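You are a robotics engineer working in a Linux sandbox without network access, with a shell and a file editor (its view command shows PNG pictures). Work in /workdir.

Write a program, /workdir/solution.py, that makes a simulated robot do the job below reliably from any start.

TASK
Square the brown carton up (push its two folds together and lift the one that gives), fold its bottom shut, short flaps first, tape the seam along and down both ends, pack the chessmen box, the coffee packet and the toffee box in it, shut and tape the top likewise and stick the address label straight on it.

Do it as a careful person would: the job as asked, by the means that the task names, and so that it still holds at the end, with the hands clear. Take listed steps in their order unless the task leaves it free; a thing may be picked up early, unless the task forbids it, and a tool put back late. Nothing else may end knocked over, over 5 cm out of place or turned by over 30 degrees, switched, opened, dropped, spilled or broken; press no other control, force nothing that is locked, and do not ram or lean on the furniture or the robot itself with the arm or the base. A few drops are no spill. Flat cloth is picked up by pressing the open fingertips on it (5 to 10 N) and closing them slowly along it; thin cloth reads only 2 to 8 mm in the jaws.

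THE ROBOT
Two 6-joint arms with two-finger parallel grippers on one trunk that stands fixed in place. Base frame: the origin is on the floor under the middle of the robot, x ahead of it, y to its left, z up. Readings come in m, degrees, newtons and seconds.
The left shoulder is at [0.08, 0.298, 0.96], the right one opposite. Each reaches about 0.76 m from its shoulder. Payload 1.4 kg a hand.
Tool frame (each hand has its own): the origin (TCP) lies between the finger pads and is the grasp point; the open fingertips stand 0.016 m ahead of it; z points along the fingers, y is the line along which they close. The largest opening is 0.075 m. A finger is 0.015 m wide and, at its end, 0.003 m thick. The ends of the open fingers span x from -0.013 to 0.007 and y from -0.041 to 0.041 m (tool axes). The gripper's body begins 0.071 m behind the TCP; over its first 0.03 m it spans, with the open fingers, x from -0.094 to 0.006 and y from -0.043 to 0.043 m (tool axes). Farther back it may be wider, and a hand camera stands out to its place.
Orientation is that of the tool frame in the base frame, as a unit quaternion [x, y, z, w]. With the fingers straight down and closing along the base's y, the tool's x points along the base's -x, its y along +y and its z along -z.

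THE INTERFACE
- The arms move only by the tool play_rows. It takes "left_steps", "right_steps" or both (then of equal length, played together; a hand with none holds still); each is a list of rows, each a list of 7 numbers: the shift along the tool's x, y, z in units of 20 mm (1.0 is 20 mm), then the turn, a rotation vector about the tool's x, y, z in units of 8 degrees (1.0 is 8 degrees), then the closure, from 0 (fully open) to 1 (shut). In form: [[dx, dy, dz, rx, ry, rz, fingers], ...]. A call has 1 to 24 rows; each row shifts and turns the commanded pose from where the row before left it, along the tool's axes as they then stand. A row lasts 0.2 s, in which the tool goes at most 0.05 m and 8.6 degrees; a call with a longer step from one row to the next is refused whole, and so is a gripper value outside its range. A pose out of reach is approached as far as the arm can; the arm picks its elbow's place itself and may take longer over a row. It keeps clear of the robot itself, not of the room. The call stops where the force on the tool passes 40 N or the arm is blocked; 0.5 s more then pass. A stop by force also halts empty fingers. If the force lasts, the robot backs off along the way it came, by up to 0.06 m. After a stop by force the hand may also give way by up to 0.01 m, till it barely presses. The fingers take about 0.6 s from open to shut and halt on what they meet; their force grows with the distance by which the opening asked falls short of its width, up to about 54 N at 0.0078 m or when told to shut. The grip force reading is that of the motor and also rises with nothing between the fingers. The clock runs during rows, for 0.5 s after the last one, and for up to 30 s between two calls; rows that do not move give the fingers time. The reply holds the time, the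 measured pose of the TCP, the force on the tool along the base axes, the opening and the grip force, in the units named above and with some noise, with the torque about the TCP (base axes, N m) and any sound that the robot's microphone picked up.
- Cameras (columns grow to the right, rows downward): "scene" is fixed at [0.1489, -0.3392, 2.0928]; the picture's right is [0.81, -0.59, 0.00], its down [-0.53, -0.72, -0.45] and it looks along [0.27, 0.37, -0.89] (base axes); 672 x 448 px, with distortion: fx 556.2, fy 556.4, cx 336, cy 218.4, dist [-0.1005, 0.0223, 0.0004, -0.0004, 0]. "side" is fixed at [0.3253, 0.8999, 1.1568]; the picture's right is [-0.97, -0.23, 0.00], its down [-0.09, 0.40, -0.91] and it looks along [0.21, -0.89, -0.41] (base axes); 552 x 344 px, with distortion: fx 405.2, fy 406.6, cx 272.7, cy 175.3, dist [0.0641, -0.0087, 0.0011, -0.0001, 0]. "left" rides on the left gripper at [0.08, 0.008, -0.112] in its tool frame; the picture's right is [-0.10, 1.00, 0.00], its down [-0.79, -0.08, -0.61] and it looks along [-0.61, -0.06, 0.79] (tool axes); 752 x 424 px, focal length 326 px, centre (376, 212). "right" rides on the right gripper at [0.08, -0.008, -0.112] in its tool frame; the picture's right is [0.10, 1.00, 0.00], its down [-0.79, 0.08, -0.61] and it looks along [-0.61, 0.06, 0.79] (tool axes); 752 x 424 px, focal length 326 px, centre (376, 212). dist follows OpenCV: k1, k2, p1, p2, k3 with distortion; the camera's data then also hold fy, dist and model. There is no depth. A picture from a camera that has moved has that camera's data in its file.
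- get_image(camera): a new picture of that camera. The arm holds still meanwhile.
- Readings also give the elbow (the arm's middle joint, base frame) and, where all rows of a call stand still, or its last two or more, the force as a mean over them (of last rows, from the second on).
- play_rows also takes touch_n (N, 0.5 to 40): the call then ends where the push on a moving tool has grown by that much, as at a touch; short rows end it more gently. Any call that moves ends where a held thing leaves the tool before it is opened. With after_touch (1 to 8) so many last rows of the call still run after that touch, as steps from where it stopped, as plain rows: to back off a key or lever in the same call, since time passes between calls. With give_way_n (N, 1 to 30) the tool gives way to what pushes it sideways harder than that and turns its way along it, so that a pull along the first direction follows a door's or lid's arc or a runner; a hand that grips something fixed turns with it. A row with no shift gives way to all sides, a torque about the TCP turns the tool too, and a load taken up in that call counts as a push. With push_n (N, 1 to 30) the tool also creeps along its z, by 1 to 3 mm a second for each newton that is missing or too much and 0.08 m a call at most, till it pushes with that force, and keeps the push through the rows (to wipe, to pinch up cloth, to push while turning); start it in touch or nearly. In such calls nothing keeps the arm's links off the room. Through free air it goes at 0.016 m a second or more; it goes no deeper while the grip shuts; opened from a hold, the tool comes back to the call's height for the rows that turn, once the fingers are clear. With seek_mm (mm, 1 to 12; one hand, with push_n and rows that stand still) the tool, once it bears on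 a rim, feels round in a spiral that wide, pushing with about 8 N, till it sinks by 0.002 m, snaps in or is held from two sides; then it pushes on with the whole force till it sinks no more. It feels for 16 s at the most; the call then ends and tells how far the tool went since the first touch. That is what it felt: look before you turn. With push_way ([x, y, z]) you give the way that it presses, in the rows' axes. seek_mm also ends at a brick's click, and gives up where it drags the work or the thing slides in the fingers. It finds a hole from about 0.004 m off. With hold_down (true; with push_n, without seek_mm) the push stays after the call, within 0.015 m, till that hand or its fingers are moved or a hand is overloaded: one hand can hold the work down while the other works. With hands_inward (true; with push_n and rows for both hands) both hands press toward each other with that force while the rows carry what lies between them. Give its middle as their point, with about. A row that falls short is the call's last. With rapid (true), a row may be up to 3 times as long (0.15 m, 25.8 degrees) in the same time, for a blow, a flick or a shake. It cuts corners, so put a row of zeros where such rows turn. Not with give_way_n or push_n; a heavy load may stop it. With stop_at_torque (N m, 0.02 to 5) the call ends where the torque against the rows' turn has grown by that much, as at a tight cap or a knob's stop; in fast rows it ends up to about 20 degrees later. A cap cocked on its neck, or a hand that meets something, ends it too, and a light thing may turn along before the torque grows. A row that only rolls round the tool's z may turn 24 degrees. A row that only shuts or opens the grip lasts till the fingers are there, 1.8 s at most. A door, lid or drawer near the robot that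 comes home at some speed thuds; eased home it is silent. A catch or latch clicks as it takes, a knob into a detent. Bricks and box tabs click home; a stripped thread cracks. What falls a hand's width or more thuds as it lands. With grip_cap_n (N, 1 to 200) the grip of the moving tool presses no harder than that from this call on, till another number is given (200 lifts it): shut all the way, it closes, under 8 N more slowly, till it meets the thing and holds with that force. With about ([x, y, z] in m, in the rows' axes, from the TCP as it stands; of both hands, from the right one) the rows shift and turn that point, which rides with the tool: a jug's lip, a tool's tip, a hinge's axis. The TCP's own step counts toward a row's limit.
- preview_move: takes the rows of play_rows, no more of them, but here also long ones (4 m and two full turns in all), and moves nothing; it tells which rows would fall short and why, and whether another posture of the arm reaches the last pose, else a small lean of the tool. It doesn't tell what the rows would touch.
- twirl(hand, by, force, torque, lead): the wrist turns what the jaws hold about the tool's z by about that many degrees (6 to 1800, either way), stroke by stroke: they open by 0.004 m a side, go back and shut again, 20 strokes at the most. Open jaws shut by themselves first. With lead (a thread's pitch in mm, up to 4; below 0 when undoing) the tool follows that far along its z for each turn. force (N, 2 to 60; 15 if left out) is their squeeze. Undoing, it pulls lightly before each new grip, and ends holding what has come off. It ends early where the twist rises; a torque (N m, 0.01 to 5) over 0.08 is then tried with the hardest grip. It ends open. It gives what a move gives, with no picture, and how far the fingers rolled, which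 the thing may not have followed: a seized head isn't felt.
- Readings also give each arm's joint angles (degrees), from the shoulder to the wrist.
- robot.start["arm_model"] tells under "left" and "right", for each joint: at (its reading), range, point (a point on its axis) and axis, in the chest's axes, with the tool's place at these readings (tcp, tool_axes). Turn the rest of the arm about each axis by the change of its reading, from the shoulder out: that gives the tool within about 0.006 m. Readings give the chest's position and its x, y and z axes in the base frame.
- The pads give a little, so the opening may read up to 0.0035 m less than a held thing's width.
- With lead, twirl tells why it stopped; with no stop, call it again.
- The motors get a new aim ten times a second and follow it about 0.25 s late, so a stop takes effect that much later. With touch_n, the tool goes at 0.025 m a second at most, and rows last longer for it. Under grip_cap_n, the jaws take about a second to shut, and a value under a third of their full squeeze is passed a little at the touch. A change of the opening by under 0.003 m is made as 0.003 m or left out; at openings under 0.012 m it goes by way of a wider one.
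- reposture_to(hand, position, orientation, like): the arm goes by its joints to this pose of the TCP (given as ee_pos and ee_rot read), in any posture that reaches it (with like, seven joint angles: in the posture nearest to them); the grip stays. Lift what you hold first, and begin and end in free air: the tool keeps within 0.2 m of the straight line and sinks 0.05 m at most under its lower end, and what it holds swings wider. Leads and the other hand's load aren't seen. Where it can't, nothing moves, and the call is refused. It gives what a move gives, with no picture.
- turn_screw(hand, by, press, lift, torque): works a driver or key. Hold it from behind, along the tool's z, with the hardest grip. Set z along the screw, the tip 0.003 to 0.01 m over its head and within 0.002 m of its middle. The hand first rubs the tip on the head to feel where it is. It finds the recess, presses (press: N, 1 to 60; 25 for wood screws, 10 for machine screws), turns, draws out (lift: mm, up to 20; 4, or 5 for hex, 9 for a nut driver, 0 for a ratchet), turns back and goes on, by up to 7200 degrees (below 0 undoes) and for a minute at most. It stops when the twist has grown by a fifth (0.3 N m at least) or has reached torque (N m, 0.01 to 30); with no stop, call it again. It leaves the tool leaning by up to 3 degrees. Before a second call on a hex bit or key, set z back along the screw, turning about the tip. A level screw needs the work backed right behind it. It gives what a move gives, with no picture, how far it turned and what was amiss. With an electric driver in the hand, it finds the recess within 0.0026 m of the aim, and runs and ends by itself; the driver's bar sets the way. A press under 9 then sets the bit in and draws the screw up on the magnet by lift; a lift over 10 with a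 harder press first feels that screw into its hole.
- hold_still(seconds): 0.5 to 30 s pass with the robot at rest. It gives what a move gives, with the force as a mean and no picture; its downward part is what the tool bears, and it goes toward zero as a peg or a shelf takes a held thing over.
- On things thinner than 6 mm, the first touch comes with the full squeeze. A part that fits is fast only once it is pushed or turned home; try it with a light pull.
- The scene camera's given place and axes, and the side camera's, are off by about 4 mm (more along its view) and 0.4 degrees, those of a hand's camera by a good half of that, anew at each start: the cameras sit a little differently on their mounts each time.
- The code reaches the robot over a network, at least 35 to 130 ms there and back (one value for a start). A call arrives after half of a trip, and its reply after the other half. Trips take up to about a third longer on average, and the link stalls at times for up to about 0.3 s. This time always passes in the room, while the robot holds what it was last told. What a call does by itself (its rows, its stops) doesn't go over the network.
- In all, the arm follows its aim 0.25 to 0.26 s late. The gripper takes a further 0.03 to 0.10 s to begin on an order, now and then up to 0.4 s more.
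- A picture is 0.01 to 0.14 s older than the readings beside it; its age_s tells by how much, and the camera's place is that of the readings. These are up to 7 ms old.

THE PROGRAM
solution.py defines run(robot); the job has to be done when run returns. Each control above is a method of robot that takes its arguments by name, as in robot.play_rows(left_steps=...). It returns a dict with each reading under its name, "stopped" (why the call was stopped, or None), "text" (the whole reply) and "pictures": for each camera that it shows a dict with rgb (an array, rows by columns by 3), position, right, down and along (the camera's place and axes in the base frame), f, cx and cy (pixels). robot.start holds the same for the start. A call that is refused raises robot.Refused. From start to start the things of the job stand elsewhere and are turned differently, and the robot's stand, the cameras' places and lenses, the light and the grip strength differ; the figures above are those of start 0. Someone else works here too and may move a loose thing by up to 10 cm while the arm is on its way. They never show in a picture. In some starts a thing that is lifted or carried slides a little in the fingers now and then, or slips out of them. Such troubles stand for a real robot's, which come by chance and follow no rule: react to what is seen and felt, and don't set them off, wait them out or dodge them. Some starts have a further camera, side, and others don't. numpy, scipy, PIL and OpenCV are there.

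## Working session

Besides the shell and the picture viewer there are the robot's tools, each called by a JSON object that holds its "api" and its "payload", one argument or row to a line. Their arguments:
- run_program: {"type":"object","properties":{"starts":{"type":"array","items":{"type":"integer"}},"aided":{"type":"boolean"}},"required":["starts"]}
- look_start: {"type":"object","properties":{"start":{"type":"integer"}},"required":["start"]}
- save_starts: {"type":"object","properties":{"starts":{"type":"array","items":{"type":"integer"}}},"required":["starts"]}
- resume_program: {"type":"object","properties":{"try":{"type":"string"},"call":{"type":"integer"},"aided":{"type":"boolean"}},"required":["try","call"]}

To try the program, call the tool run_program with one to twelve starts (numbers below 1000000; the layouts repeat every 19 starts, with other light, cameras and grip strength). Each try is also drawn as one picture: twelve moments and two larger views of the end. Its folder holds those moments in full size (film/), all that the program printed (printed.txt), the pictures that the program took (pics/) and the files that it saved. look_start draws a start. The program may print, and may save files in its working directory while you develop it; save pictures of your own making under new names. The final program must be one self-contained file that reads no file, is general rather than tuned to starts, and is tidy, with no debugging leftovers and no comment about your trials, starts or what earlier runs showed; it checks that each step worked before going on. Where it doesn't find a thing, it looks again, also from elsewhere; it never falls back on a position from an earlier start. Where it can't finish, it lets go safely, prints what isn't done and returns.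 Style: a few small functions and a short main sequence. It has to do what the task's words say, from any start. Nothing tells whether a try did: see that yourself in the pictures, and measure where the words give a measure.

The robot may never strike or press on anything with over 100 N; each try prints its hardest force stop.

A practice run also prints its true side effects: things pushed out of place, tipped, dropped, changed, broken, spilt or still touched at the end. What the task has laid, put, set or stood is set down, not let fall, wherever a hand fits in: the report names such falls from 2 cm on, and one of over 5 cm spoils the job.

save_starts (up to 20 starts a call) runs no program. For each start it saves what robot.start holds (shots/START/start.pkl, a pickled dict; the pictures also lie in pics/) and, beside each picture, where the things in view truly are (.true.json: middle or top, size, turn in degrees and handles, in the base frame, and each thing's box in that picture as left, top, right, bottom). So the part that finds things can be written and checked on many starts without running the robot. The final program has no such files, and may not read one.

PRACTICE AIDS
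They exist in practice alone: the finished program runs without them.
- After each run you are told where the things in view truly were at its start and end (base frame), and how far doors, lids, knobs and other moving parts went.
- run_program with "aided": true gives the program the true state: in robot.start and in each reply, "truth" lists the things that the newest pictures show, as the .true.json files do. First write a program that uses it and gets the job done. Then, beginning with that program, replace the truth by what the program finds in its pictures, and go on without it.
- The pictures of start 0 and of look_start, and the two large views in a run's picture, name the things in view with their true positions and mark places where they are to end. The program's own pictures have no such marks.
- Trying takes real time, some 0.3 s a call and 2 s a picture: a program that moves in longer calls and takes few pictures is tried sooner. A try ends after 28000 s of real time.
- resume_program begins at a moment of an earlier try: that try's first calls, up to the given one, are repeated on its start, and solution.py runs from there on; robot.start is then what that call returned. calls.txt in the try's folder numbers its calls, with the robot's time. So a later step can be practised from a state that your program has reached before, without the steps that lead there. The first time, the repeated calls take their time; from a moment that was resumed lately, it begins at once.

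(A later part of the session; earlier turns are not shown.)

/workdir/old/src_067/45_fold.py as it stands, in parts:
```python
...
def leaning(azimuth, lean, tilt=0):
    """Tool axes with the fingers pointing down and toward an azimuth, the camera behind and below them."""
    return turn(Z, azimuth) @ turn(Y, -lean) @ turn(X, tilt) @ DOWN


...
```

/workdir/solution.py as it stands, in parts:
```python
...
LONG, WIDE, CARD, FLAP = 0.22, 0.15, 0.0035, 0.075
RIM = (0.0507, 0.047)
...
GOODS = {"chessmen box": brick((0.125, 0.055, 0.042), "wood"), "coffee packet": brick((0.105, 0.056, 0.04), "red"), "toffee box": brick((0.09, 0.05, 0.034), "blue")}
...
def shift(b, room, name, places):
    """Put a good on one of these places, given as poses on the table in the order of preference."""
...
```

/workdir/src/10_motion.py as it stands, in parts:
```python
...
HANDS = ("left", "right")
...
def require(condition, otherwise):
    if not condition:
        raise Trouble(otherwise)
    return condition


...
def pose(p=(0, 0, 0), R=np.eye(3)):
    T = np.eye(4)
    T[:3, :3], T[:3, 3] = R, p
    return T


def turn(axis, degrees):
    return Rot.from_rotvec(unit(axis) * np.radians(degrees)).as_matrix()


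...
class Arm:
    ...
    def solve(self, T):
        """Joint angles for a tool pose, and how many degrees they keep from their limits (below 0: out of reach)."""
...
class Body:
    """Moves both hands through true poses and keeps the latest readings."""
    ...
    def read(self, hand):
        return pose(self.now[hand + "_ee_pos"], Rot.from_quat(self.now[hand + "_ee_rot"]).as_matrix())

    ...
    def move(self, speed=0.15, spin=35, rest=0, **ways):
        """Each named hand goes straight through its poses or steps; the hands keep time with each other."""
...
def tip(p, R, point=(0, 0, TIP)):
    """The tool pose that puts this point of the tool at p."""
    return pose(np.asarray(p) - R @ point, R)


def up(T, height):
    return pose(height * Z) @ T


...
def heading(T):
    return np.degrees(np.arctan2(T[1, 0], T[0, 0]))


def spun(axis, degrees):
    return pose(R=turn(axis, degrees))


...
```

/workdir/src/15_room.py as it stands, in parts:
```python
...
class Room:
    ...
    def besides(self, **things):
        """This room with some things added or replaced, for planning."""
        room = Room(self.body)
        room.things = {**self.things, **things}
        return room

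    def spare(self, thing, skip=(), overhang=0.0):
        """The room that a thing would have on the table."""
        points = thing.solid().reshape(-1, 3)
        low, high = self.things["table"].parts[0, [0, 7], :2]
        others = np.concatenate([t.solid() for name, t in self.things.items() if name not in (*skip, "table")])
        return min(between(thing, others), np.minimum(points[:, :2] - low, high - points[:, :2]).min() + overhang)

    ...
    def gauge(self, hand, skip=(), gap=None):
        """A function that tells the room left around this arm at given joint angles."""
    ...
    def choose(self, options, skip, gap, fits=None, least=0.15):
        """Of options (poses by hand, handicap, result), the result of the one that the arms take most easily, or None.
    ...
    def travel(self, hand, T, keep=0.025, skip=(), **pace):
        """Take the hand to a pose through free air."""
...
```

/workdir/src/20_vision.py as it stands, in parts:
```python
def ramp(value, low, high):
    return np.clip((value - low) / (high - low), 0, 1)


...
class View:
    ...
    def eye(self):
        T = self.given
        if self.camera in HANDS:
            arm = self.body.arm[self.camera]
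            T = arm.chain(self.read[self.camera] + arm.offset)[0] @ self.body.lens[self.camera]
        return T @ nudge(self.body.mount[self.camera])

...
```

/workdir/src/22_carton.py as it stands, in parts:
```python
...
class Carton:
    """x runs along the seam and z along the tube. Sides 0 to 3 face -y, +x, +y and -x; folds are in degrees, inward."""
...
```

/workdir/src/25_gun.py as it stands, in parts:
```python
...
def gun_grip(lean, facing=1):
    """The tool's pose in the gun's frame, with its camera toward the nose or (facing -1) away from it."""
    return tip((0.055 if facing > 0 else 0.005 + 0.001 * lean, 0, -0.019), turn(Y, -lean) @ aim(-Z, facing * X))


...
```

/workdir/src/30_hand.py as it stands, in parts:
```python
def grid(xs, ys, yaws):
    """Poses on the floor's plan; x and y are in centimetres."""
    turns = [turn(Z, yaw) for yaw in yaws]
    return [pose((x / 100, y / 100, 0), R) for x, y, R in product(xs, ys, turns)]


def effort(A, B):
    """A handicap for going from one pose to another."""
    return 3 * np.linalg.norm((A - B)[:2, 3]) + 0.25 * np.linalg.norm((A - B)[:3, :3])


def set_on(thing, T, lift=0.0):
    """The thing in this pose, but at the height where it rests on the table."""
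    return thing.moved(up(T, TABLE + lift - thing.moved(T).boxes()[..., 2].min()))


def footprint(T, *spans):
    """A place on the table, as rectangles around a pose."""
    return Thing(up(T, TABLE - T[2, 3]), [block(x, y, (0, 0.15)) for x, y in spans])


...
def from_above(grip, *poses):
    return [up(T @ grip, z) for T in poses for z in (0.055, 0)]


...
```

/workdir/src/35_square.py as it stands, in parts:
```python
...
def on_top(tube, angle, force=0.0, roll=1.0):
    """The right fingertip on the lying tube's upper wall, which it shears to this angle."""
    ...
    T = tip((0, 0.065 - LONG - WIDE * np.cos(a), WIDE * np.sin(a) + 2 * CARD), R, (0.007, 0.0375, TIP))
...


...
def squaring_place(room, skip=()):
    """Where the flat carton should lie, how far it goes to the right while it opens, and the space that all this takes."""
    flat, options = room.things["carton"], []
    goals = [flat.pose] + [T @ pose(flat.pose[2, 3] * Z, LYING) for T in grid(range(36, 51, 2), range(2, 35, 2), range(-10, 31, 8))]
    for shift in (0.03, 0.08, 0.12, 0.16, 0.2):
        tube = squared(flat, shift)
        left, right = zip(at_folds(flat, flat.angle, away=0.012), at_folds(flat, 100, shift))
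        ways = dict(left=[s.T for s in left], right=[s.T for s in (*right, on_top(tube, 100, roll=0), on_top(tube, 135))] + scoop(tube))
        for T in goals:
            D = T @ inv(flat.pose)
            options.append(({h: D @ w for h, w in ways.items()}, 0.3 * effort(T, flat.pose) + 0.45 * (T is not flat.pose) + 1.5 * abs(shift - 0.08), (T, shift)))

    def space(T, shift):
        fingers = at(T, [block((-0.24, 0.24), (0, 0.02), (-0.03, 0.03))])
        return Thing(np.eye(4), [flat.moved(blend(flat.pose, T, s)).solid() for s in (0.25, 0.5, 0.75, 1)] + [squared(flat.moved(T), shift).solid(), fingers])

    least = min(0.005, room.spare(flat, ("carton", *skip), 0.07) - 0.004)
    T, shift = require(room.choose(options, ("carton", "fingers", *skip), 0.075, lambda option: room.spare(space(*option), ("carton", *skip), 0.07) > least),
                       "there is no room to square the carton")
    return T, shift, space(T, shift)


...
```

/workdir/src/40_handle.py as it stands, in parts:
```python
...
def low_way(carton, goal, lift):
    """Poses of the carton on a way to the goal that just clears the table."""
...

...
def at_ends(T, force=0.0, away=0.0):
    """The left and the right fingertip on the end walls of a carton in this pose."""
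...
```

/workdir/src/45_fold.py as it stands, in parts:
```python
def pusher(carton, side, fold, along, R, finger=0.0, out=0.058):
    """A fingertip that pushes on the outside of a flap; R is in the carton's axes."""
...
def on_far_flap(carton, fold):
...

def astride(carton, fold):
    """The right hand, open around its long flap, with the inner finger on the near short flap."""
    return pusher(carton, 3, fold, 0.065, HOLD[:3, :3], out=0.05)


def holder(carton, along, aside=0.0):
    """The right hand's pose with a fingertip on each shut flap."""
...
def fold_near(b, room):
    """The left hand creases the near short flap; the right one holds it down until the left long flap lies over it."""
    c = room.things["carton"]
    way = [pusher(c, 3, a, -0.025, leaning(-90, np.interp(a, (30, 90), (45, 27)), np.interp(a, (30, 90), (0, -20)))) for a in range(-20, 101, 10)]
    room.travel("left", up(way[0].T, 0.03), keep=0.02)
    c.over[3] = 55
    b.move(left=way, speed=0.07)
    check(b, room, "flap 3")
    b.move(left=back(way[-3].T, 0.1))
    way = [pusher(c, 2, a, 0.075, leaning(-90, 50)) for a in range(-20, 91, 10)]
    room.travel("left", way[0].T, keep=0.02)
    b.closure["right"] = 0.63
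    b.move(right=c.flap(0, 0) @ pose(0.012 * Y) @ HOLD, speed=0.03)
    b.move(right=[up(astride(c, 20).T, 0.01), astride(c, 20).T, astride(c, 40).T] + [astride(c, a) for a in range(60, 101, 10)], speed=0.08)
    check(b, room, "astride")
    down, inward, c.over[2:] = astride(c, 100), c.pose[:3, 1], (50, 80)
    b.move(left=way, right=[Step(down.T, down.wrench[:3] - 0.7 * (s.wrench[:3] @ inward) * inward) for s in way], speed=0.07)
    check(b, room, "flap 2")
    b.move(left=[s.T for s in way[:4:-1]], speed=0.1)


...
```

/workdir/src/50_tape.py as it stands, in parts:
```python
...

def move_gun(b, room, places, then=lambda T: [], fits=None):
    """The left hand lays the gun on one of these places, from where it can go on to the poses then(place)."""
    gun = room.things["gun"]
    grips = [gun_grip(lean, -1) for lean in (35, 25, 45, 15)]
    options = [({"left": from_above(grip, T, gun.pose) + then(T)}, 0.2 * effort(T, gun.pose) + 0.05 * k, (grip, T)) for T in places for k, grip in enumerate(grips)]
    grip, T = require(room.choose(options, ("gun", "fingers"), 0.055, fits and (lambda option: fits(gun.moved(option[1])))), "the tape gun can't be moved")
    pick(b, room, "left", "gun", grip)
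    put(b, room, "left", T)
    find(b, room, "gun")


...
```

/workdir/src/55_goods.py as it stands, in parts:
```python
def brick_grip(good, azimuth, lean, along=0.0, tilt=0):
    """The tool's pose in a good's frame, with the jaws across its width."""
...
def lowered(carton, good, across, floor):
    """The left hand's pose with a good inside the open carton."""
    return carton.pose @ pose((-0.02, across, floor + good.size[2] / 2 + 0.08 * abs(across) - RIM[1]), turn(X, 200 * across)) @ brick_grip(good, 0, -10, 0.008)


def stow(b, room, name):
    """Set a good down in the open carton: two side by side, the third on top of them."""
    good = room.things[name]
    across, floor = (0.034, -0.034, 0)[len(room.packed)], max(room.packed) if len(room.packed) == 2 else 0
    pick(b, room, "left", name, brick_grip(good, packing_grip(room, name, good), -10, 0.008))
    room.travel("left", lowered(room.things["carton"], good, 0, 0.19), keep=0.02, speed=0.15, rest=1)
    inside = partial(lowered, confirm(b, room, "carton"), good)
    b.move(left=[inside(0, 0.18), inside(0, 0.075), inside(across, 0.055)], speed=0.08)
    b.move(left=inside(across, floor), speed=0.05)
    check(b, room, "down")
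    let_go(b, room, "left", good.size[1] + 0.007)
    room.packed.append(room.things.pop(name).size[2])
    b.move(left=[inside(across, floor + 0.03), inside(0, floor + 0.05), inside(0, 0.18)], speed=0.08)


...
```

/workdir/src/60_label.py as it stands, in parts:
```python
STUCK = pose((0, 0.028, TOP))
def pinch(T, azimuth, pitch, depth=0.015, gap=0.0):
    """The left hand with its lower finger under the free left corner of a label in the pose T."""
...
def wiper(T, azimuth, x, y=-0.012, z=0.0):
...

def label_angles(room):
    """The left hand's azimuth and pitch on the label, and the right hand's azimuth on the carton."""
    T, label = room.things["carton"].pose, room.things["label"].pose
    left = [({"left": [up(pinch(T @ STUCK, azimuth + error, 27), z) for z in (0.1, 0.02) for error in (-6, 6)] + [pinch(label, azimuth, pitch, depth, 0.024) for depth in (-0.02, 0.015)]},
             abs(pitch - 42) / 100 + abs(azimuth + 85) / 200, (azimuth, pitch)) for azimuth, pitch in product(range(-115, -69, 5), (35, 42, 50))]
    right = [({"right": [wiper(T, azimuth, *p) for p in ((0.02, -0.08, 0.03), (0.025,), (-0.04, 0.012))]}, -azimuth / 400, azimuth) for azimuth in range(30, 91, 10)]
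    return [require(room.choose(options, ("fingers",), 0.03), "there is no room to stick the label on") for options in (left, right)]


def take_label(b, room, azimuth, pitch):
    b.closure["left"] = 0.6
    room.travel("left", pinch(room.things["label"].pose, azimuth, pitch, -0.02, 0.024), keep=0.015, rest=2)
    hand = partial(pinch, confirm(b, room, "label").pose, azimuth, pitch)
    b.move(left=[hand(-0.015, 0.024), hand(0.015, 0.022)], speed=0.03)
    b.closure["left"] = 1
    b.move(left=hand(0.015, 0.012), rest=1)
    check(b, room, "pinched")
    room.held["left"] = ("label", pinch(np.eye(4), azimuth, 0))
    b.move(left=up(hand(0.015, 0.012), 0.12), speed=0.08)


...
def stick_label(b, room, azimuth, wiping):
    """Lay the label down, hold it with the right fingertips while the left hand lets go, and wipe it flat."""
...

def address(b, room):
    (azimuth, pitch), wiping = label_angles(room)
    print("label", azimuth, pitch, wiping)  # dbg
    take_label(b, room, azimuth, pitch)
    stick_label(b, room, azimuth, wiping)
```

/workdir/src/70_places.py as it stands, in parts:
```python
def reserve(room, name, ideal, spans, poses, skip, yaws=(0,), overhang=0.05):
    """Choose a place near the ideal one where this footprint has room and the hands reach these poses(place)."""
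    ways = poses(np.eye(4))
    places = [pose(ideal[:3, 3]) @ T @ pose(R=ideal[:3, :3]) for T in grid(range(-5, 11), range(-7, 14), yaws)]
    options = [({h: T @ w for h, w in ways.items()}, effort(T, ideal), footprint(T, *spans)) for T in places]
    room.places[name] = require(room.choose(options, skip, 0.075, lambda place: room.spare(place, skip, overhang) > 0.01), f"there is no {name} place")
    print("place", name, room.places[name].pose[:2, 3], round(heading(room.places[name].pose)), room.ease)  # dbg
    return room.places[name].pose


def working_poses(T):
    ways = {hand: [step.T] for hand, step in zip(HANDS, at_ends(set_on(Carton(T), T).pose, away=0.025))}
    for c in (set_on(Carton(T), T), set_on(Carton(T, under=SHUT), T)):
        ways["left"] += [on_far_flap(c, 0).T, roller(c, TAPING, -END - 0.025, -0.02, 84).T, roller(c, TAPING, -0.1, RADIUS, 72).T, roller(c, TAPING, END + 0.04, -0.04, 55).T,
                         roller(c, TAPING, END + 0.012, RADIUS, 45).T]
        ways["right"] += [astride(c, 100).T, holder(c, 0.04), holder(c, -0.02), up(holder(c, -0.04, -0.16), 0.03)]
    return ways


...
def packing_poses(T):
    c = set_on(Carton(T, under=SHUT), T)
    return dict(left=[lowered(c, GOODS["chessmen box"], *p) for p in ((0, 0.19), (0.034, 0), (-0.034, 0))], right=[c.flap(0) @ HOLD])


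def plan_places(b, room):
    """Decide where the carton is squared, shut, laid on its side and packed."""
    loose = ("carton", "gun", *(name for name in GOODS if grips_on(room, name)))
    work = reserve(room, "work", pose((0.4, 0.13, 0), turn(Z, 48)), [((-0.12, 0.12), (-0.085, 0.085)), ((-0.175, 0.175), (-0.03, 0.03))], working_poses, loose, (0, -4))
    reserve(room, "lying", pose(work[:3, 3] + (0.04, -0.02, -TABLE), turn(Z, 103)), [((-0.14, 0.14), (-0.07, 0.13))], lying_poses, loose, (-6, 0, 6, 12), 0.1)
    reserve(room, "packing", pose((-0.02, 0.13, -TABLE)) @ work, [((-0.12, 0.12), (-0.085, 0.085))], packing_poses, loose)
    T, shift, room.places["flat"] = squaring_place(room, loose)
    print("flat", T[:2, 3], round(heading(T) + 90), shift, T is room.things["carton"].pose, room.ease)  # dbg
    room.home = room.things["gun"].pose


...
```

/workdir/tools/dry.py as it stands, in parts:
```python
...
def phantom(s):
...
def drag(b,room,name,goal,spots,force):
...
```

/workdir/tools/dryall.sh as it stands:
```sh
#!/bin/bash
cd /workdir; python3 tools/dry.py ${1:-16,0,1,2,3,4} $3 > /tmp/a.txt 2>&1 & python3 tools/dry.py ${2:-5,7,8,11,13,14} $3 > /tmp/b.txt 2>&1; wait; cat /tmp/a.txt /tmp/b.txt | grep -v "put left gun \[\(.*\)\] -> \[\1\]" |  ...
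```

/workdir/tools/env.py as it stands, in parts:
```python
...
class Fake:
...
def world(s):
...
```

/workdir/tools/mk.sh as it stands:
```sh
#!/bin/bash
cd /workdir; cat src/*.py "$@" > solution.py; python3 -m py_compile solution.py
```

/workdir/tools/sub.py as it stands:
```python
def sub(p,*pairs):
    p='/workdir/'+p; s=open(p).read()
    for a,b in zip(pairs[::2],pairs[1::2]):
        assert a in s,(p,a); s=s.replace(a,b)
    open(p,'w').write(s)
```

```bash
cd /workdir && cat >> tools/env.py <<'E'
def why(room,ways,skip=('carton','gun',*GOODS),gap=0.075):
    out=[]
    for h,P in ways.items():
        g=room.gauge(h,(*skip,*HANDS),gap); out.append(h[0]+': '+' '.join(f"{min(m,80-abs(q[4]-90)):.0f}/{min(99,g(q)*1000):.0f}" for q,m in map(room.body.arm[h].solve,P)))
    return ' | '.join(out)
E
cat > tools/l3.py <<'E'
exec(open('/workdir/tools/env.py').read())
b,room=world(11); print(room.things['table'].parts[0,0],[ (a.offset.round(1),a.shift.round(3)) for a in b.arm.values()])
for x,y,p in ((.4,.13,48),(.45,.08,48),(.45,.08,44),(.45,.11,44),(.45,.11,38)): print(x,y,p,why(room,working_poses(pose((x,y,0),turn(Z,p)))))
for x,y,p in ((.44,.2,44),(.44,.24,44),(.44,.24,25),(.43,.24,10)): print(x,y,p,why(room,packing_poses(pose((x,y,0),turn(Z,p)))))
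for s in (5,14):
    b,room=world(s); G=room.things['gun'].pose; print(G[:2,3],heading(G))
    for f in (-1,1): print(f,why(room,{'left':[T for l in (-10,0,15,25,35,45) for T in from_above(gun_grip(l,f),G)]},('gun','fingers'),0.055))
    print(b.arm['left'].solve(G@gun_grip(25,-1)))
E
python3 tools/l3.py
```

```text
[ 0.335 -0.38   0.5  ] [(array([-0. , -0. , -0.1, -3.1, -0.9, -2.7]), array([-0.011,  0.003,  0.001])), (array([-0.3,  0.5, -0.1, -1.7, -0.9, -1.5]), array([-0.006, -0.002,  0.003]))]
0.4 0.13 48 l: 8/56 30/99 38/99 44/99 15/99 13/99 45/99 24/99 29/99 15/99 13/99 | r: 34/99 62/99 34/99 33/99 19/99 55/86 34/78 33/40 24/48
0.45 0.08 48 l: 12/56 22/99 50/99 55/99 23/99 20/99 39/99 38/99 42/99 23/99 20/99 | r: 34/96 64/99 17/98 29/91 -27/99 58/43 29/36 29/19 -0/56
0.45 0.08 44 l: 10/56 13/99 47/99 55/99 20/99 18/99 35/99 35/99 41/99 20/99 18/99 | r: 33/99 62/99 30/97 31/91 2/99 56/51 32/33 31/19 24/51
0.45 0.11 44 l: 9/56 15/99 43/99 52/99 17/99 14/99 35/99 31/99 39/99 17/99 14/99 | r: 38/99 67/99 16/99 33/94 1/99 60/58 33/57 33/26 24/50
0.45 0.11 38 l: 8/56 -3/99 41/99 47/99 13/99 11/99 29/99 28/99 39/99 13/99 11/99 | r: 38/99 65/99 33/99 37/94 26/99 58/71 37/53 37/27 26/49
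0.44 0.2 44 l: -8/99 25/25 35/25 | r: 78/99
0.44 0.24 44 l: -8/99 26/25 34/25 | r: 69/99
0.44 0.24 25 l: -14/99 22/25 28/25 | r: 57/99
0.43 0.24 10 l: -14/99 23/25 27/25 | r: 42/99
[0.2774 0.4987] 5.301244025605905
-1 l: 37/99 47/49 46/99 57/32 50/50 46/-30 43/-30 39/-47 36/-53 32/-52 29/-50 27/-44
1 l: -32/99 -32/60 -28/99 -28/59 -23/93 -23/41 -21/79 -21/28 -20/65 -20/8 -20/-7 -20/-52
(array([-44.8512,  22.034 , 135.7755,   2.3375,  74.2879, -36.7745]), np.float64(39.14572729214731))
[0.276  0.4178] 9.66935355267745
-1 l: 37/99 48/49 47/99 47/31 38/68 34/-72 30/-35 26/-103 22/-121 18/-116 14/-114 11/-100
1 l: -44/99 -44/60 -42/99 -42/61 -39/97 -39/42 -37/83 -37/28 -36/16 -36/-17 -36/-55 -36/-90
(array([-28.7809,  14.5473, 149.1488,  -7.751 ,  82.0413, -17.4319]), np.float64(25.994835657816452))
```

```bash
cd /workdir && python3 - <<'E'
import sys; sys.path.insert(0,'/workdir/tools')
from sub import sub
sub('src/50_tape.py','(35, 25, 45, 15)','(35, 25, 45, 15, 5, -3)','holder(c, -0.04, -0.16)','holder(c, -0.05, -0.125)')
sub('src/70_places.py','holder(c, -0.04, -0.16)','holder(c, -0.05, -0.125)','[on_far_flap(c, 0).T, ','[on_far_flap(c, 0).T, on_left_flap(c, -20).T, ',
'packing_poses, loose)','packing_poses, loose, overhang=0.07)',
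'''    work = reserve(room, "work",''','''    room.things["fingers at the label"] = footprint(room.things["label"].pose, ((-0.07, 0.04), (0, 0.115)))
    work = reserve(room, "work",''',
'''    reserve(room, "lying"''','''    del room.things["fingers at the label"]
    reserve(room, "lying"''')
sub('src/45_fold.py','''def astride(''','''def on_left_flap(carton, fold):
    return pusher(carton, 2, fold, 0.075, leaning(-90, np.interp(fold, (-20, 20), (40, 50))))


def astride(''','[pusher(c, 2, a, 0.075, leaning(-90, 50)) for','[on_left_flap(c, a) for')
sub('src/55_goods.py','''    return carton.pose @ pose((-0.02, across, floor + good.size[2] / 2 + 0.08 * abs(across) - RIM[1]), turn(X, 200 * across)) @ brick''','''    R = turn(X, 200 * across) @ turn(Y, -10 * ramp(floor, 0.1, 0.2))
    return carton.pose @ pose((-0.02, across, floor + good.size[2] / 2 + 0.08 * abs(across) - RIM[1]), R) @ brick''','good, 0, 0.19)','good, 0, 0.2)')
sub('src/70_places.py','((0, 0.19)','((0, 0.2)')
sub('src/35_square.py','on_top(tube, 100, roll=0), on_top(tube, 135))]','*(on_top(tube, a, 0, ramp(a, 102, 135)) for a in (100, 112, 124, 135)))]')
sub('src/60_label.py','''    b.closure["left"] = 0.6
    room.travel("left", pinch(room''','''    b.closure["left"] = 0.6
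    room.travel("right", pose((0.36, -0.46, 0.98), leaning(30, 20)))
    room.travel("left", pinch(room''','up(hand(0.015, 0.012), 0.12)','up(hand(-0.02, 0.012), 0.09)',
'''    room.held["left"] = ("label", pinch(np.eye(4), azimuth, 0))
''','''    b.move(left=up(hand(0.015, 0.012), 0.05), speed=0.06)
    room.held["left"] = ("label", pinch(np.eye(4), azimuth, 0))
''')
E
cat > tools/l3.py <<'E'
exec(open('/workdir/tools/env.py').read())
b=Body(Fake(16)); A=b.arm['left']
for az,le,ti in ((-90,70,-26),(-90,64,-26),(-90,58,-26),(-97,64,-20),(-90,64,-20),(-100,64,-15)):
  out=[]
  for W,L in (((.4,.13,48),(.44,.11,103)),((.4,.13,44),(.41,.15,103)),((.45,.1,44),(.47,.09,109)),((.38,.1,48),(.44,.08,115))):
    c=set_on(Carton(np.eye(4),over=SHUT),pose((*W[:2],0),turn(Z,W[2]))); g=set_on(c,pose((*L[:2],0),turn(Z,L[2]))@spun(X,90))
    R=[A.solve(T@tip((LONG/2+CARD+0.002+aw,0.035,-0.008),leaning(az,le,ti))) for T,aw in [(c.pose,0.025)]+[(T,0) for T in low_way(c,g.pose,0.03)[::2]]+[(g.pose,0.025)]]
    out.append(' '.join(f'{min(m,80-abs(q[4]-90)):.0f}' for q,m in R))
  print(az,le,ti,*out,sep=' | ')
print(R[0][0],R[-1][0])
E
python3 tools/l3.py
```

```text
-90 | 70 | -26 | 8 9 23 35 22 11 15 | 8 8 22 29 19 12 15 | 9 10 23 35 25 15 20 | 9 10 24 36 37 28 32
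-90 | 64 | -26 | 14 14 27 26 14 3 7 | 13 13 26 21 11 5 8 | 14 15 26 27 16 7 12 | 14 15 27 37 29 21 26
-90 | 58 | -26 | 19 19 31 18 5 -5 -1 | 18 19 27 13 4 -2 1 | 19 20 30 17 7 -1 3 | 19 20 30 30 21 15 19
-97 | 64 | -20 | 15 15 28 24 12 1 5 | 14 14 27 19 10 3 7 | 15 16 27 25 14 5 10 | 15 16 28 37 27 20 24
-90 | 64 | -20 | 17 17 32 30 14 0 5 | 15 16 30 26 13 3 7 | 18 19 32 30 15 2 8 | 18 20 33 41 27 16 21
-100 | 64 | -15 | 16 16 30 25 12 -0 4 | 15 16 29 21 10 2 6 | 16 17 29 26 13 3 8 | 17 18 30 37 26 17 22
[-11.0599  23.1528 119.7282  16.1121  26.9736 -59.4954] [-2.5425 38.6338 91.7385 65.8949 57.5454 18.8757]
```

```bash
cd /workdir && python3 - <<'E'
import sys; sys.path.insert(0,'/workdir/tools')
from sub import sub
sub('src/70_places.py','''    ways = {hand: [step.T] for hand, step in zip(HANDS, at_ends(set_on(Carton(T), T).pose, away=0.025))}
''','''    ways = dict(left=[], right=[at_ends(set_on(Carton(T), T).pose, away=0.025)[1].T])
''','effort(T, ideal), foot','1.5 * effort(T, ideal), foot')
E
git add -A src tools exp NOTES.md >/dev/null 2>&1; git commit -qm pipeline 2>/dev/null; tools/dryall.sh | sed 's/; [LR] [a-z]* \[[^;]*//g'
```

```text
## 16;work [.4 .11] 48 (1.0, .09);lying [.44 .09] 115 (1.0, .11);packing [.38 .24] 48 (.66, .0);flat [.4221 .1128] 0 .08 True (.97, .0); 5 shut and tape 4s arms=13(tape:47) ; 11 shut and tape 3s arms=13(tape:47) ;label -110 42 60; 12 stick the labe 1s arms=9(address:80/stick_label:64) ;
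## 0; 1 plan the work 1s !! there is no work @ plan_places:37/reserve:8/require:20;
## 1;work [.41 .11] 48 (1.0, .1);lying [.45 .09] 115 (1.0, .11);packing [.39 .24] 48 (.73, .0);flat [.42 .12] -10 .08 False (1.0, .5); 2 make room 10s ; drag left right carton [.37 .11] -102 -> [.42 .14] -84; 5 shut and tape 3s arms=13(tape:47) ; 11 shut and tape 3s arms=13(tape:47) ;label -110 42 60; 12 stick the labe 1s arms=9(address:80/stick_label:64) ;
## 2;work [.41 .19] 44 (.28, .31);lying [.45 .17] 109 (1.0, .06);packing [.39 .32] 44 (.82, .0);flat [.44 .12] -2 .08 False (1.0, .52); drag left right carton [.4 .12] -109 -> [.44 .12] -92; 5 shut and tape 5s mr=-2(tape:47) arms=13(tape:47) ; 11 shut and tape 2s arms=13(tape:47) ;label -105 42 50; 12 stick the labe 1s arms=9(address:80/stick_label:64) ;
## 3;work [.4 .11] 48 (1.0, .09);lying [.44 .09] 115 (1.0, .11);packing [.38 .24] 48 (.44, .0);flat [.44 .12] -2 .08 False (1.0, .49); drag left right carton [.44 .16] -87 -> [.44 .12] -92; 5 shut and tape 2s arms=13(tape:47) ; 11 shut and tape 2s arms=13(tape:47) ;label -110 42 60; 12 stick the labe 1s arms=9(address:80/stick_label:64) ;
## 4;work [.41 .17] 44 (.42, .22);lying [.45 .15] 109 (1.0, .06);packing [.39 .3 ] 44 (.65, .0);flat [.44 .12] -2 .08 False (1.0, .56); drag left right carton [.33 .17] -90 -> [.44 .12] -92; 5 shut and tape 2s arms=13(tape:47) ; 11 shut and tape 2s arms=13(tape:47) ;label -105 42 50; 12 stick the labe 1s room=-4(l address:79/take_label:32) arms=9(address:80/stick_label:64) ;
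## 5; 1 plan the work 1s !! there is no work @ plan_places:37/reserve:8/require:20;
## 7;work [.41 .18] 48 (.51, .23);lying [.45 .16] 115 (1.0, .11);packing [.38 .31] 48 (.44, .05);flat [.4 .16] 6 .08 False (1.0, .58); drag left right carton [.37 .11] -43 -> [.4 .16] -84; 5 shut and tape 3s mr=1(tape:47) arms=13(tape:47) ; 11 shut and tape 2s arms=13(tape:47) ;label -105 42 50; 12 stick the labe 1s arms=9(address:80/stick_label:64) ;
## 8; 1 plan the work 2s !! there is no work @ plan_places:37/reserve:8/require:20;
## 11; 1 plan the work 2s !! there is no work @ plan_places:37/reserve:8/require:20;
## 13; 1 plan the work 2s !! there is no work @ plan_places:37/reserve:8/require:20;
## 14;work [.41 .19] 44 (.23, .31);lying [.45 .17] 115 (1.0, .11);packing [.38 .32] 44 (.43, .05);flat [.42 .12] -10 .08 False (1.0, .53); 2 make room 11s ; drag left right carton [.34 .12] -104 -> [.42 .14] -100; 5 shut and tape 3s arms=13(tape:47) ; 9 pack the coffe 1s room=-6(l stow:64/pick:50) ; 11 shut and tape 2s arms=13(tape:47) ;label -100 42 50; 12 stick the labe 1s room=-1(l address:79/take_label:32) arms=11(address:80/stick_label:64) ;
```

```bash
cd /workdir && python3 - <<'E'
import sys; sys.path.insert(0,'/workdir/tools')
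from sub import sub
sub('src/70_places.py','''    room.things["fingers at the label"] = footprint(room.things["label"].pose, ((-0.07, 0.04), (0, 0.115)))
''','','''    del room.things["fingers at the label"]
''','','holder(c, 0.04), holder(c, -0.02), up(holder(c, -0.05, -0.125), 0.03)]','holder(c, -0.02), *sidestep(c)]')
sub('src/50_tape.py','[b.goal["right"].T, up(b.goal["right"].T, 0.02), up(holder(c, -0.05, -0.125), 0.03)]','sidestep(c)',
'''def move_gun''','''def sidestep(carton):
    """The right hand's way off the seam."""
    return [up(holder(carton, along, aside), z) for along, aside, z in ((0.04, 0, 0.008), (0.03, -0.05, 0.015), (-0.05, -0.125, 0.03))]


def move_gun''')
s=open('/workdir/src/60_label.py').read()
i=s.index('def label_angles'); j=s.index('def take_label')
s=s[:i]+'''def label_angles(room, least):
    """The left hand's azimuth and pitch on the label and the right hand's azimuth on the carton, or None."""
    T, label = room.things["carton"].pose, room.things["label"].pose
    left = [({"left": [pinch(label, azimuth, pitch, depth, 0.024) for depth in (0.015, -0.02)] + [up(pinch(T @ STUCK, azimuth + error, 27), z) for z in (0.11, 0.02) for error in (-6, 6)]},
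             abs(pitch - 42) / 100 + abs(azimuth + 85) / 100, (azimuth, pitch)) for azimuth, pitch in product(range(-115, -69, 5), (35, 42, 50))]
    right = [({"right": [wiper(T, azimuth, *p) for p in ((0.02, -0.08, 0.03), (0.025,), (-0.04, 0.012))]}, -azimuth / 400, (azimuth,)) for azimuth in range(30, 91, 10)]
    left, right = (room.choose(options, ("label", "feeder", *skip), 0.03, least=least) for options, skip in ((left, ()), (right, ["fingers"])))
    return left and right and left + right


'''+s[j:s.index('def address')]+'''def address(b, room):
    """Stick the label on; first slide the carton to where the hands have room for that."""
    def good(carton):
        return room.spare(carton, ("carton",), 0.05) > 0.015 and label_angles(room.besides(carton=carton), 0.7)

    for _ in range(3):
        if not label_angles(room, 0.25):
            carton = room.things["carton"]
            goals = sorted((pose(carton.pose[:3, 3]) @ T for T in grid(range(-2, 9, 2), range(0, 17, 2), range(10, 51, 10))), key=partial(effort, carton.pose))
            goal = require(next(filter(good, map(carton.moved, goals)), None), "there is no room to stick the label on")
            drag(b, room, "carton", goal.pose, dict(left=(0.06, 0.045, TOP), right=(-0.06, -0.045, TOP)), 10)
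    azimuth, pitch, wiping = require(label_angles(room, 0.15), "the carton doesn't slide")
    print("label", azimuth, pitch, wiping)  # dbg
    take_label(b, room, azimuth, pitch)
    stick_label(b, room, azimuth, wiping)
'''
open('/workdir/src/60_label.py','w').write(s)
E
tools/dryall.sh | sed 's/; [LR] [a-z]* \[[^;]*//g; s/;lying[^;]*//; s/; 12 stick the labe [0-9]*s arms=[0-9]*(address:[0-9]*.stick_label:[0-9]*) //'
```

```text
## 16;work [.4 .11] 48 (1.0, .09);packing [.38 .24] 48 (.66, .0);flat [.4221 .1128] 0 .08 True (.97, .0); 5 shut and tape 4s arms=21(fold:111/fold_near:59) ; 11 shut and tape 2s arms=20(fold:111/fold_near:59) ; 12 stick the labe 13s !! there is no room to stick the label on @ address:86/require:20;
## 0;work [.39 .11] 48 (.94, .1);packing [.37 .24] 48 (.73, .0);flat [.42 .26] -2 .2 False (.98, .71); drag left right carton [.47 .23] -106 -> [.4 .26] -84; 5 shut and tape 3s arms=22(fold:111/fold_near:59) ; 9 pack the coffe 2s room=5(r shift:31/pick:49) ; 11 shut and tape 3s arms=21(fold:111/fold_near:59) ; 12 stick the labe 9s !! there is no room to stick the label on @ address:86/require:20;
## 1;work [.41 .11] 48 (1.0, .1);packing [.39 .24] 48 (.73, .0);flat [.42 .12] -10 .08 False (1.0, .5); 2 make room 9s ; drag left right carton [.37 .11] -102 -> [.42 .14] -84; 5 shut and tape 2s arms=21(fold:111/fold_near:59) ; 11 shut and tape 3s arms=21(fold:111/fold_near:59) ; 12 stick the labe 11s !! there is no room to stick the label on @ address:86/require:20;
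## 2;work [.41 .11] 48 (.99, .1);packing [.39 .24] 48 (.82, .0);flat [.44 .12] -2 .08 False (1.0, .52); drag left right carton [.4 .12] -109 -> [.44 .12] -92; 5 shut and tape 2s arms=20(tape:51/draw:46) ; 11 shut and tape 2s arms=20(fold:111/fold_near:59) ; 12 stick the labe 13s !! there is no room to stick the label on @ address:86/require:20;
## 3;work [.4 .11] 48 (1.0, .09);packing [.38 .24] 48 (.44, .0);flat [.44 .12] -2 .08 False (1.0, .49); drag left right carton [.44 .16] -87 -> [.44 .12] -92; 5 shut and tape 2s arms=20(tape:51/draw:46) ; 11 shut and tape 2s arms=21(fold:111/fold_near:59) ; 12 stick the labe 12s !! there is no room to stick the label on @ address:86/require:20;
## 4;work [.41 .11] 48 (1.0, .1);packing [.39 .24] 48 (.65, .0);flat [.44 .12] -2 .08 False (1.0, .56); drag left right carton [.33 .17] -90 -> [.44 .12] -92; 11 shut and tape 2s arms=20(fold:111/fold_near:59) ; 12 stick the labe 9s !! there is no room to stick the label on @ address:86/require:20;
## 5;work [.4 .13] 44 (.62, .04);packing [.38 .26] 44 (.67, .0);flat [.4 .22] 6 .16 False (.91, .71); drag left right carton [.3 .22] -113 -> [.4 .22] -84; 5 shut and tape 2s arms=22(fold:111/fold_near:59) ; 11 shut and tape 2s arms=21(fold:111/fold_near:59) ; 12 stick the labe 4s !! there is no room to stick the label on @ address:86/require:20;
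## 7;work [.41 .11] 48 (1.0, .1);packing [.38 .24] 48 (.44, .05);flat [.4 .16] 6 .08 False (1.0, .58); drag left right carton [.37 .11] -43 -> [.4 .16] -84; 5 shut and tape 2s arms=22(tape:51/draw:46) ; 11 shut and tape 2s arms=21(fold:111/fold_near:59) ; 12 stick the labe 7s !! there is no room to stick the label on @ address:86/require:20;
## 8;work [.41 .11] 48 (1.0, .1);packing [.39 .24] 48 (.81, .0);flat [.4 .22] -2 .12 False (1.0, .66); drag left right carton [.52 .16] -107 -> [.4 .22] -92; 5 shut and tape 2s arms=21(tape:51/draw:46) ; drag left toffee [.67 .07] -85 -> [.61 .09] -85; 11 shut and tape 2s arms=20(fold:111/fold_near:59) ; 12 stick the labe 13s !! there is no room to stick the label on @ address:86/require:20;
## 11;work [.45 .08] 44 (.85, .36); 1 plan the work 2s !! there is no packing @ plan_places:38/reserve:8/require:20;
## 13;work [.4 .14] 48 (.75, .05);packing [.38 .27] 48 (.63, .0);flat [.42 .18] -2 .08 False (1.0, .5); drag left right carton [.44 .21] -100 -> [.42 .16] -100; 11 shut and tape 2s arms=21(tape:42) ; 12 stick the labe 8s !! there is no room to stick the label on @ address:86/require:20;
## 14;work [.4 .11] 48 (.99, .09);packing [.38 .24] 48 (.44, .0);flat [.42 .12] -10 .08 False (1.0, .53); 2 make room 9s ; drag left right carton [.34 .12] -104 -> [.42 .14] -100; 9 pack the coffe 1s room=-6(l stow:64/pick:50) ; 11 shut and tape 2s arms=21(fold:111/fold_near:59) ; 12 stick the labe 7s !! there is no room to stick the label on @ address:86/require:20;
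```

```bash
cd /workdir && sed -i 's/for z in (0.11, 0.02) for error/for z in (0.11, 0.04) for error/' src/60_label.py && cat > tools/l3.py <<'E'
exec(open('/workdir/tools/env.py').read())
b,room=world(11); L=('carton','gun')
for x,y,p in ((.42,.2,44),(.42,.24,44),(.43,.24,44),(.43,.24,60),(.38,.24,48)): T=pose((x,y,0),turn(Z,p)); print(x,y,p,why(room,packing_poses(T)),room.spare(footprint(T,((-0.12, 0.12), (-0.085, 0.085))),L,0.07),b.arm['left'].solve(packing_poses(T)['left'][0]))
E
python3 tools/l3.py; python3 tools/dry.py 14 | tail -12; sed -n 50p src/30_hand.py
```

```text
0.42 0.2 44 l: 1/99 29/25 38/25 | r: 77/99 0.009633262470347015 (array([11.8769, 29.6381, 66.3339, 84.028 , 90.    , 55.8769]), np.float64(0.9042628467688445))
0.42 0.24 44 l: 2/99 29/25 38/25 | r: 75/99 0.009633262470347015 (array([ 6.1768, 27.9628, 68.8612, 83.176 , 90.    , 50.1768]), np.float64(1.7562628541658967))
0.43 0.24 44 l: 0/99 27/25 36/25 | r: 73/99 0.019633262470347024 (array([ 6.0242, 30.6387, 64.8021, 84.5592, 90.    , 50.0242]), np.float64(0.37301563668265203))
0.43 0.24 60 l: 1/99 31/25 42/25 | r: 51/99 0.031387840678322676 (array([ 5.4014, 28.7752, 67.6414, 83.5833, 90.    , 65.4014]), np.float64(1.3489442465148898))
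0.38 0.24 48 l: 6/99 36/25 45/25 | r: 76/99 -0.028462982928641495 (array([ 6.6723, 17.8407, 83.1179, 79.0414, 90.    , 54.6723]), np.float64(5.890834334181406))
  put left gun [0.2  0.57] -> [0.2  0.57] -10 (1.0, 0.0)
  put right chessmen box [ 0.44 -0.2 ] -> [ 0.42 -0.06] 60 (1.0, 0.08)
  put right coffee packet [ 0.48 -0.32] -> [ 0.4  -0.06] 40 (1.0, 0.17)
 9 pack the coffe 1s room=-6(l stow:64/pick:50) 
  put right toffee box [ 0.6  -0.16] -> [ 0.46 -0.06] 20 (0.55, 0.18)
  put left gun [0.2  0.57] -> [0.2  0.57] -10 (0.31, 0.0)
 11 shut and tape  2s arms=21(fold:111/fold_near:59) 
label -110 42 60
   hangs [ 2.  4. -0.] [0. 0. 0.]
 12 stick the labe 1s room=5(l address:90/take_label:33) arms=9(address:91/stick_label:65) 
  put left gun [0.2  0.57] -> [0.28 0.42] 10 (1.0, 0.38)
  rows 2650
    clamp(b, hand, thing.size[1], force)
```

```bash
cd /workdir && sed -i 's/-10 \* ramp(floor, 0.1, 0.2)/-20 * ramp(floor, 0.09, 0.2)/; s/good, 0, 0.2)/good, 0, 0.21)/; s/inside(0, 0.18), inside(0, 0.075)/inside(0, 0.2), inside(0, 0.14), inside(0, 0.075)/' src/55_goods.py && sed -i 's/((0, 0.2), /((0, 0.21), (0, 0.14), /' src/70_places.py && python3 tools/l3.py | cut -c1-70; cat > tools/l4.py <<'E'
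import sys; sys.argv=['x','14']; __name__='x'
exec(open('/workdir/tools/dry.py').read())
b,room=phantom(14); g=GOODS['coffee packet']; g=set_on(g,pose((0.4,-0.06,0),turn(Z,40))); room.things={n:t for n,t in room.things.items() if n in('table','feeder','leaflet')}
for a in (0,180):
    q,m=b.arm['left'].solve(g.pose@brick_grip(g,a,-10,0.008)); print(a,q,m,[room.gauge('left',HANDS,gap)(q) for gap in(0,0.075)])
E
python3 tools/l4.py; grep -n "clamp(b, hand, thing" src/30_hand.py
```

```text
0.42 0.2 44 l: 5/99 14/99 29/25 38/25 | r: 77/99 0.009633262470347015 
0.42 0.24 44 l: 7/99 15/99 29/25 38/25 | r: 75/99 0.009633262470347015
0.43 0.24 44 l: 6/99 13/99 27/25 36/25 | r: 73/99 0.019633262470347024
0.43 0.24 60 l: 3/99 15/99 31/25 42/25 | r: 51/99 0.031387840678322676
0.38 0.24 48 l: 9/99 19/99 36/25 45/25 | r: 76/99 -0.02846298292864149
0 [37.1559 68.8207 47.4663 65.9577 80.2527 76.9645] 18.60499614447305 [np.float64(0.018052115571519832), np.float64(0.018052115571519832)]
180 [ 55.4196  64.6318  55.807   60.5154  99.9548 -84.4973] 24.047312170089626 [np.float64(-0.00559099358804784), np.float64(0.013054847137823341)]
50:    clamp(b, hand, thing.size[1], force)
```

```bash
cd /workdir && tools/mk.sh && git add -A src tools && git commit -qm wip
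```

```text
bash: git: command not found
```

{"api": "run_program", "payload": {
  "starts": [16],
  "aided": true
}}

```text
start 16: the program ran to its end; ended at 458 s after 238 calls; force stops 0; side effects: parcel gun is still touched; picture: runs/069_start16/film.png
truly, at the start (base frame, m): brown carton middle [0.425, 0.19, 0.742], turned -90.0 degrees; chessmen box middle [0.528, -0.234, 0.761], turned 90.0 degrees; brown carton inside top [0.38, 0.19, 0.818], turned -90.0 degrees; coffee packet middle [0.655, -0.317, 0.76], turned -19.0 degrees; toffee box middle [0.601, 0.009, 0.757], turned 64.0 degrees; address label middle [0.355, -0.255, 0.815], turned -90.0 degrees; brown carton front bottom flap middle [0.336, 0.19, 0.742], turned to 0.0 degrees (shut 90.0, open 0.0); brown carton back bottom flap middle [0.336, 0.04, 0.751], turned to 0.0 degrees (shut 90.0, open 0.0); brown carton left bottom flap middle [0.34, 0.225, 0.748], turned to 0.0 degrees (shut 90.0, open 0.0); brown carton right bottom flap middle [0.34, 0.005, 0.744], turned to -0.0 degrees (shut 90.0, open 0.0); brown carton back wall middle [0.425, 0.04, 0.751], turned to 178.0 degrees (shut 90.0, open 0.0); brown carton left wall middle [0.425, 0.225, 0.748], turned to 2.0 degrees (shut 90.0, open 0.0); brown carton right wall middle [0.425, 0.005, 0.744], turned to 2.0 degrees (shut 90.0, open 0.0); brown carton front top flap middle [0.514, 0.19, 0.742], turned to 0.0 degrees (shut 90.0, open 0.0); brown carton back top flap middle [0.514, 0.04, 0.751], turned to 0.0 degrees (shut 90.0, open 0.0); brown carton left top flap middle [0.51, 0.225, 0.748], turned to 0.0 degrees (shut 90.0, open 0.0)
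truly, at the end (base frame, m): brown carton middle [0.576, 0.376, 0.866], turned -127.0 degrees; chessmen box middle [0.528, -0.234, 0.761], turned 90.0 degrees; brown carton inside top [0.637, 0.329, 0.911], turned -127.0 degrees; coffee packet middle [0.655, -0.317, 0.76], turned -19.0 degrees; toffee box middle [0.644, -0.152, 0.757], turned -31.0 degrees; address label middle [0.355, -0.255, 0.815], turned -90.0 degrees; brown carton front top flap middle [0.575, 0.376, 0.778], turned to -0.4 degrees (shut 90.0, open 0.0); brown carton right top flap middle [0.57, 0.241, 0.782], turned to 0.0 degrees (shut 90.0, open 0.0); brown carton right wall middle [0.57, 0.241, 0.866], turned to 91.0 degrees (shut 90.0, open 0.0); brown carton front bottom flap middle [0.606, 0.352, 0.917], turned to 89.9 degrees (shut 90.0, open 0.0); red tape gun middle [0.491, 0.52, 0.769], turned -40.0 degrees; brown carton left bottom flap middle [0.683, 0.388, 0.913], turned to 89.7 degrees (shut 90.0, open 0.0); brown carton left wall middle [0.705, 0.419, 0.866], turned to 91.0 degrees (shut 90.0, open 0.0); brown carton left top flap middle [0.705, 0.418, 0.782], turned to 1.4 degrees (shut 90.0, open 0.0); brown carton right bottom flap middle [0.592, 0.272, 0.913], turned to 89.7 degrees (shut 90.0, open 0.0); brown carton back bottom flap middle [0.669, 0.308, 0.917], turned to 89.8 degrees (shut 90.0, open 0.0)
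truly, parts that move: brown carton front bottom flap turns from 90 (shut) to 0 (open) degrees: 0 at the start, 0 to 90.7 on the way, 89.9 at the end; brown carton back bottom flap turns from 90 (shut) to 0 (open) degrees: 0 at the start, -11.3 to 90.3 on the way, 89.8 at the end; brown carton left bottom flap turns from 90 (shut) to 0 (open) degrees: 0 at the start, 0 to 147.9 on the way, 89.7 at the end; brown carton right bottom flap turns from 90 (shut) to 0 (open) degrees: -0 at the start, -0 to 101 on the way, 89.7 at the end; brown carton back wall turns from 90 (shut) to 0 (open) degrees: 178 at the start, 45 to 178 on the way, 89 at the end; brown carton left wall turns from 90 (shut) to 0 (open) degrees: 2 at the start, 2 to 135 on the way, 91 at the end; brown carton right wall turns from 90 (shut) to 0 (open) degrees: 2 at the start, 2 to 135 on the way, 91 at the end; brown carton front top flap turns from 90 (shut) to 0 (open) degrees: 0 at the start, -0.7 to 10.5 on the way, -0.4 at the end
```

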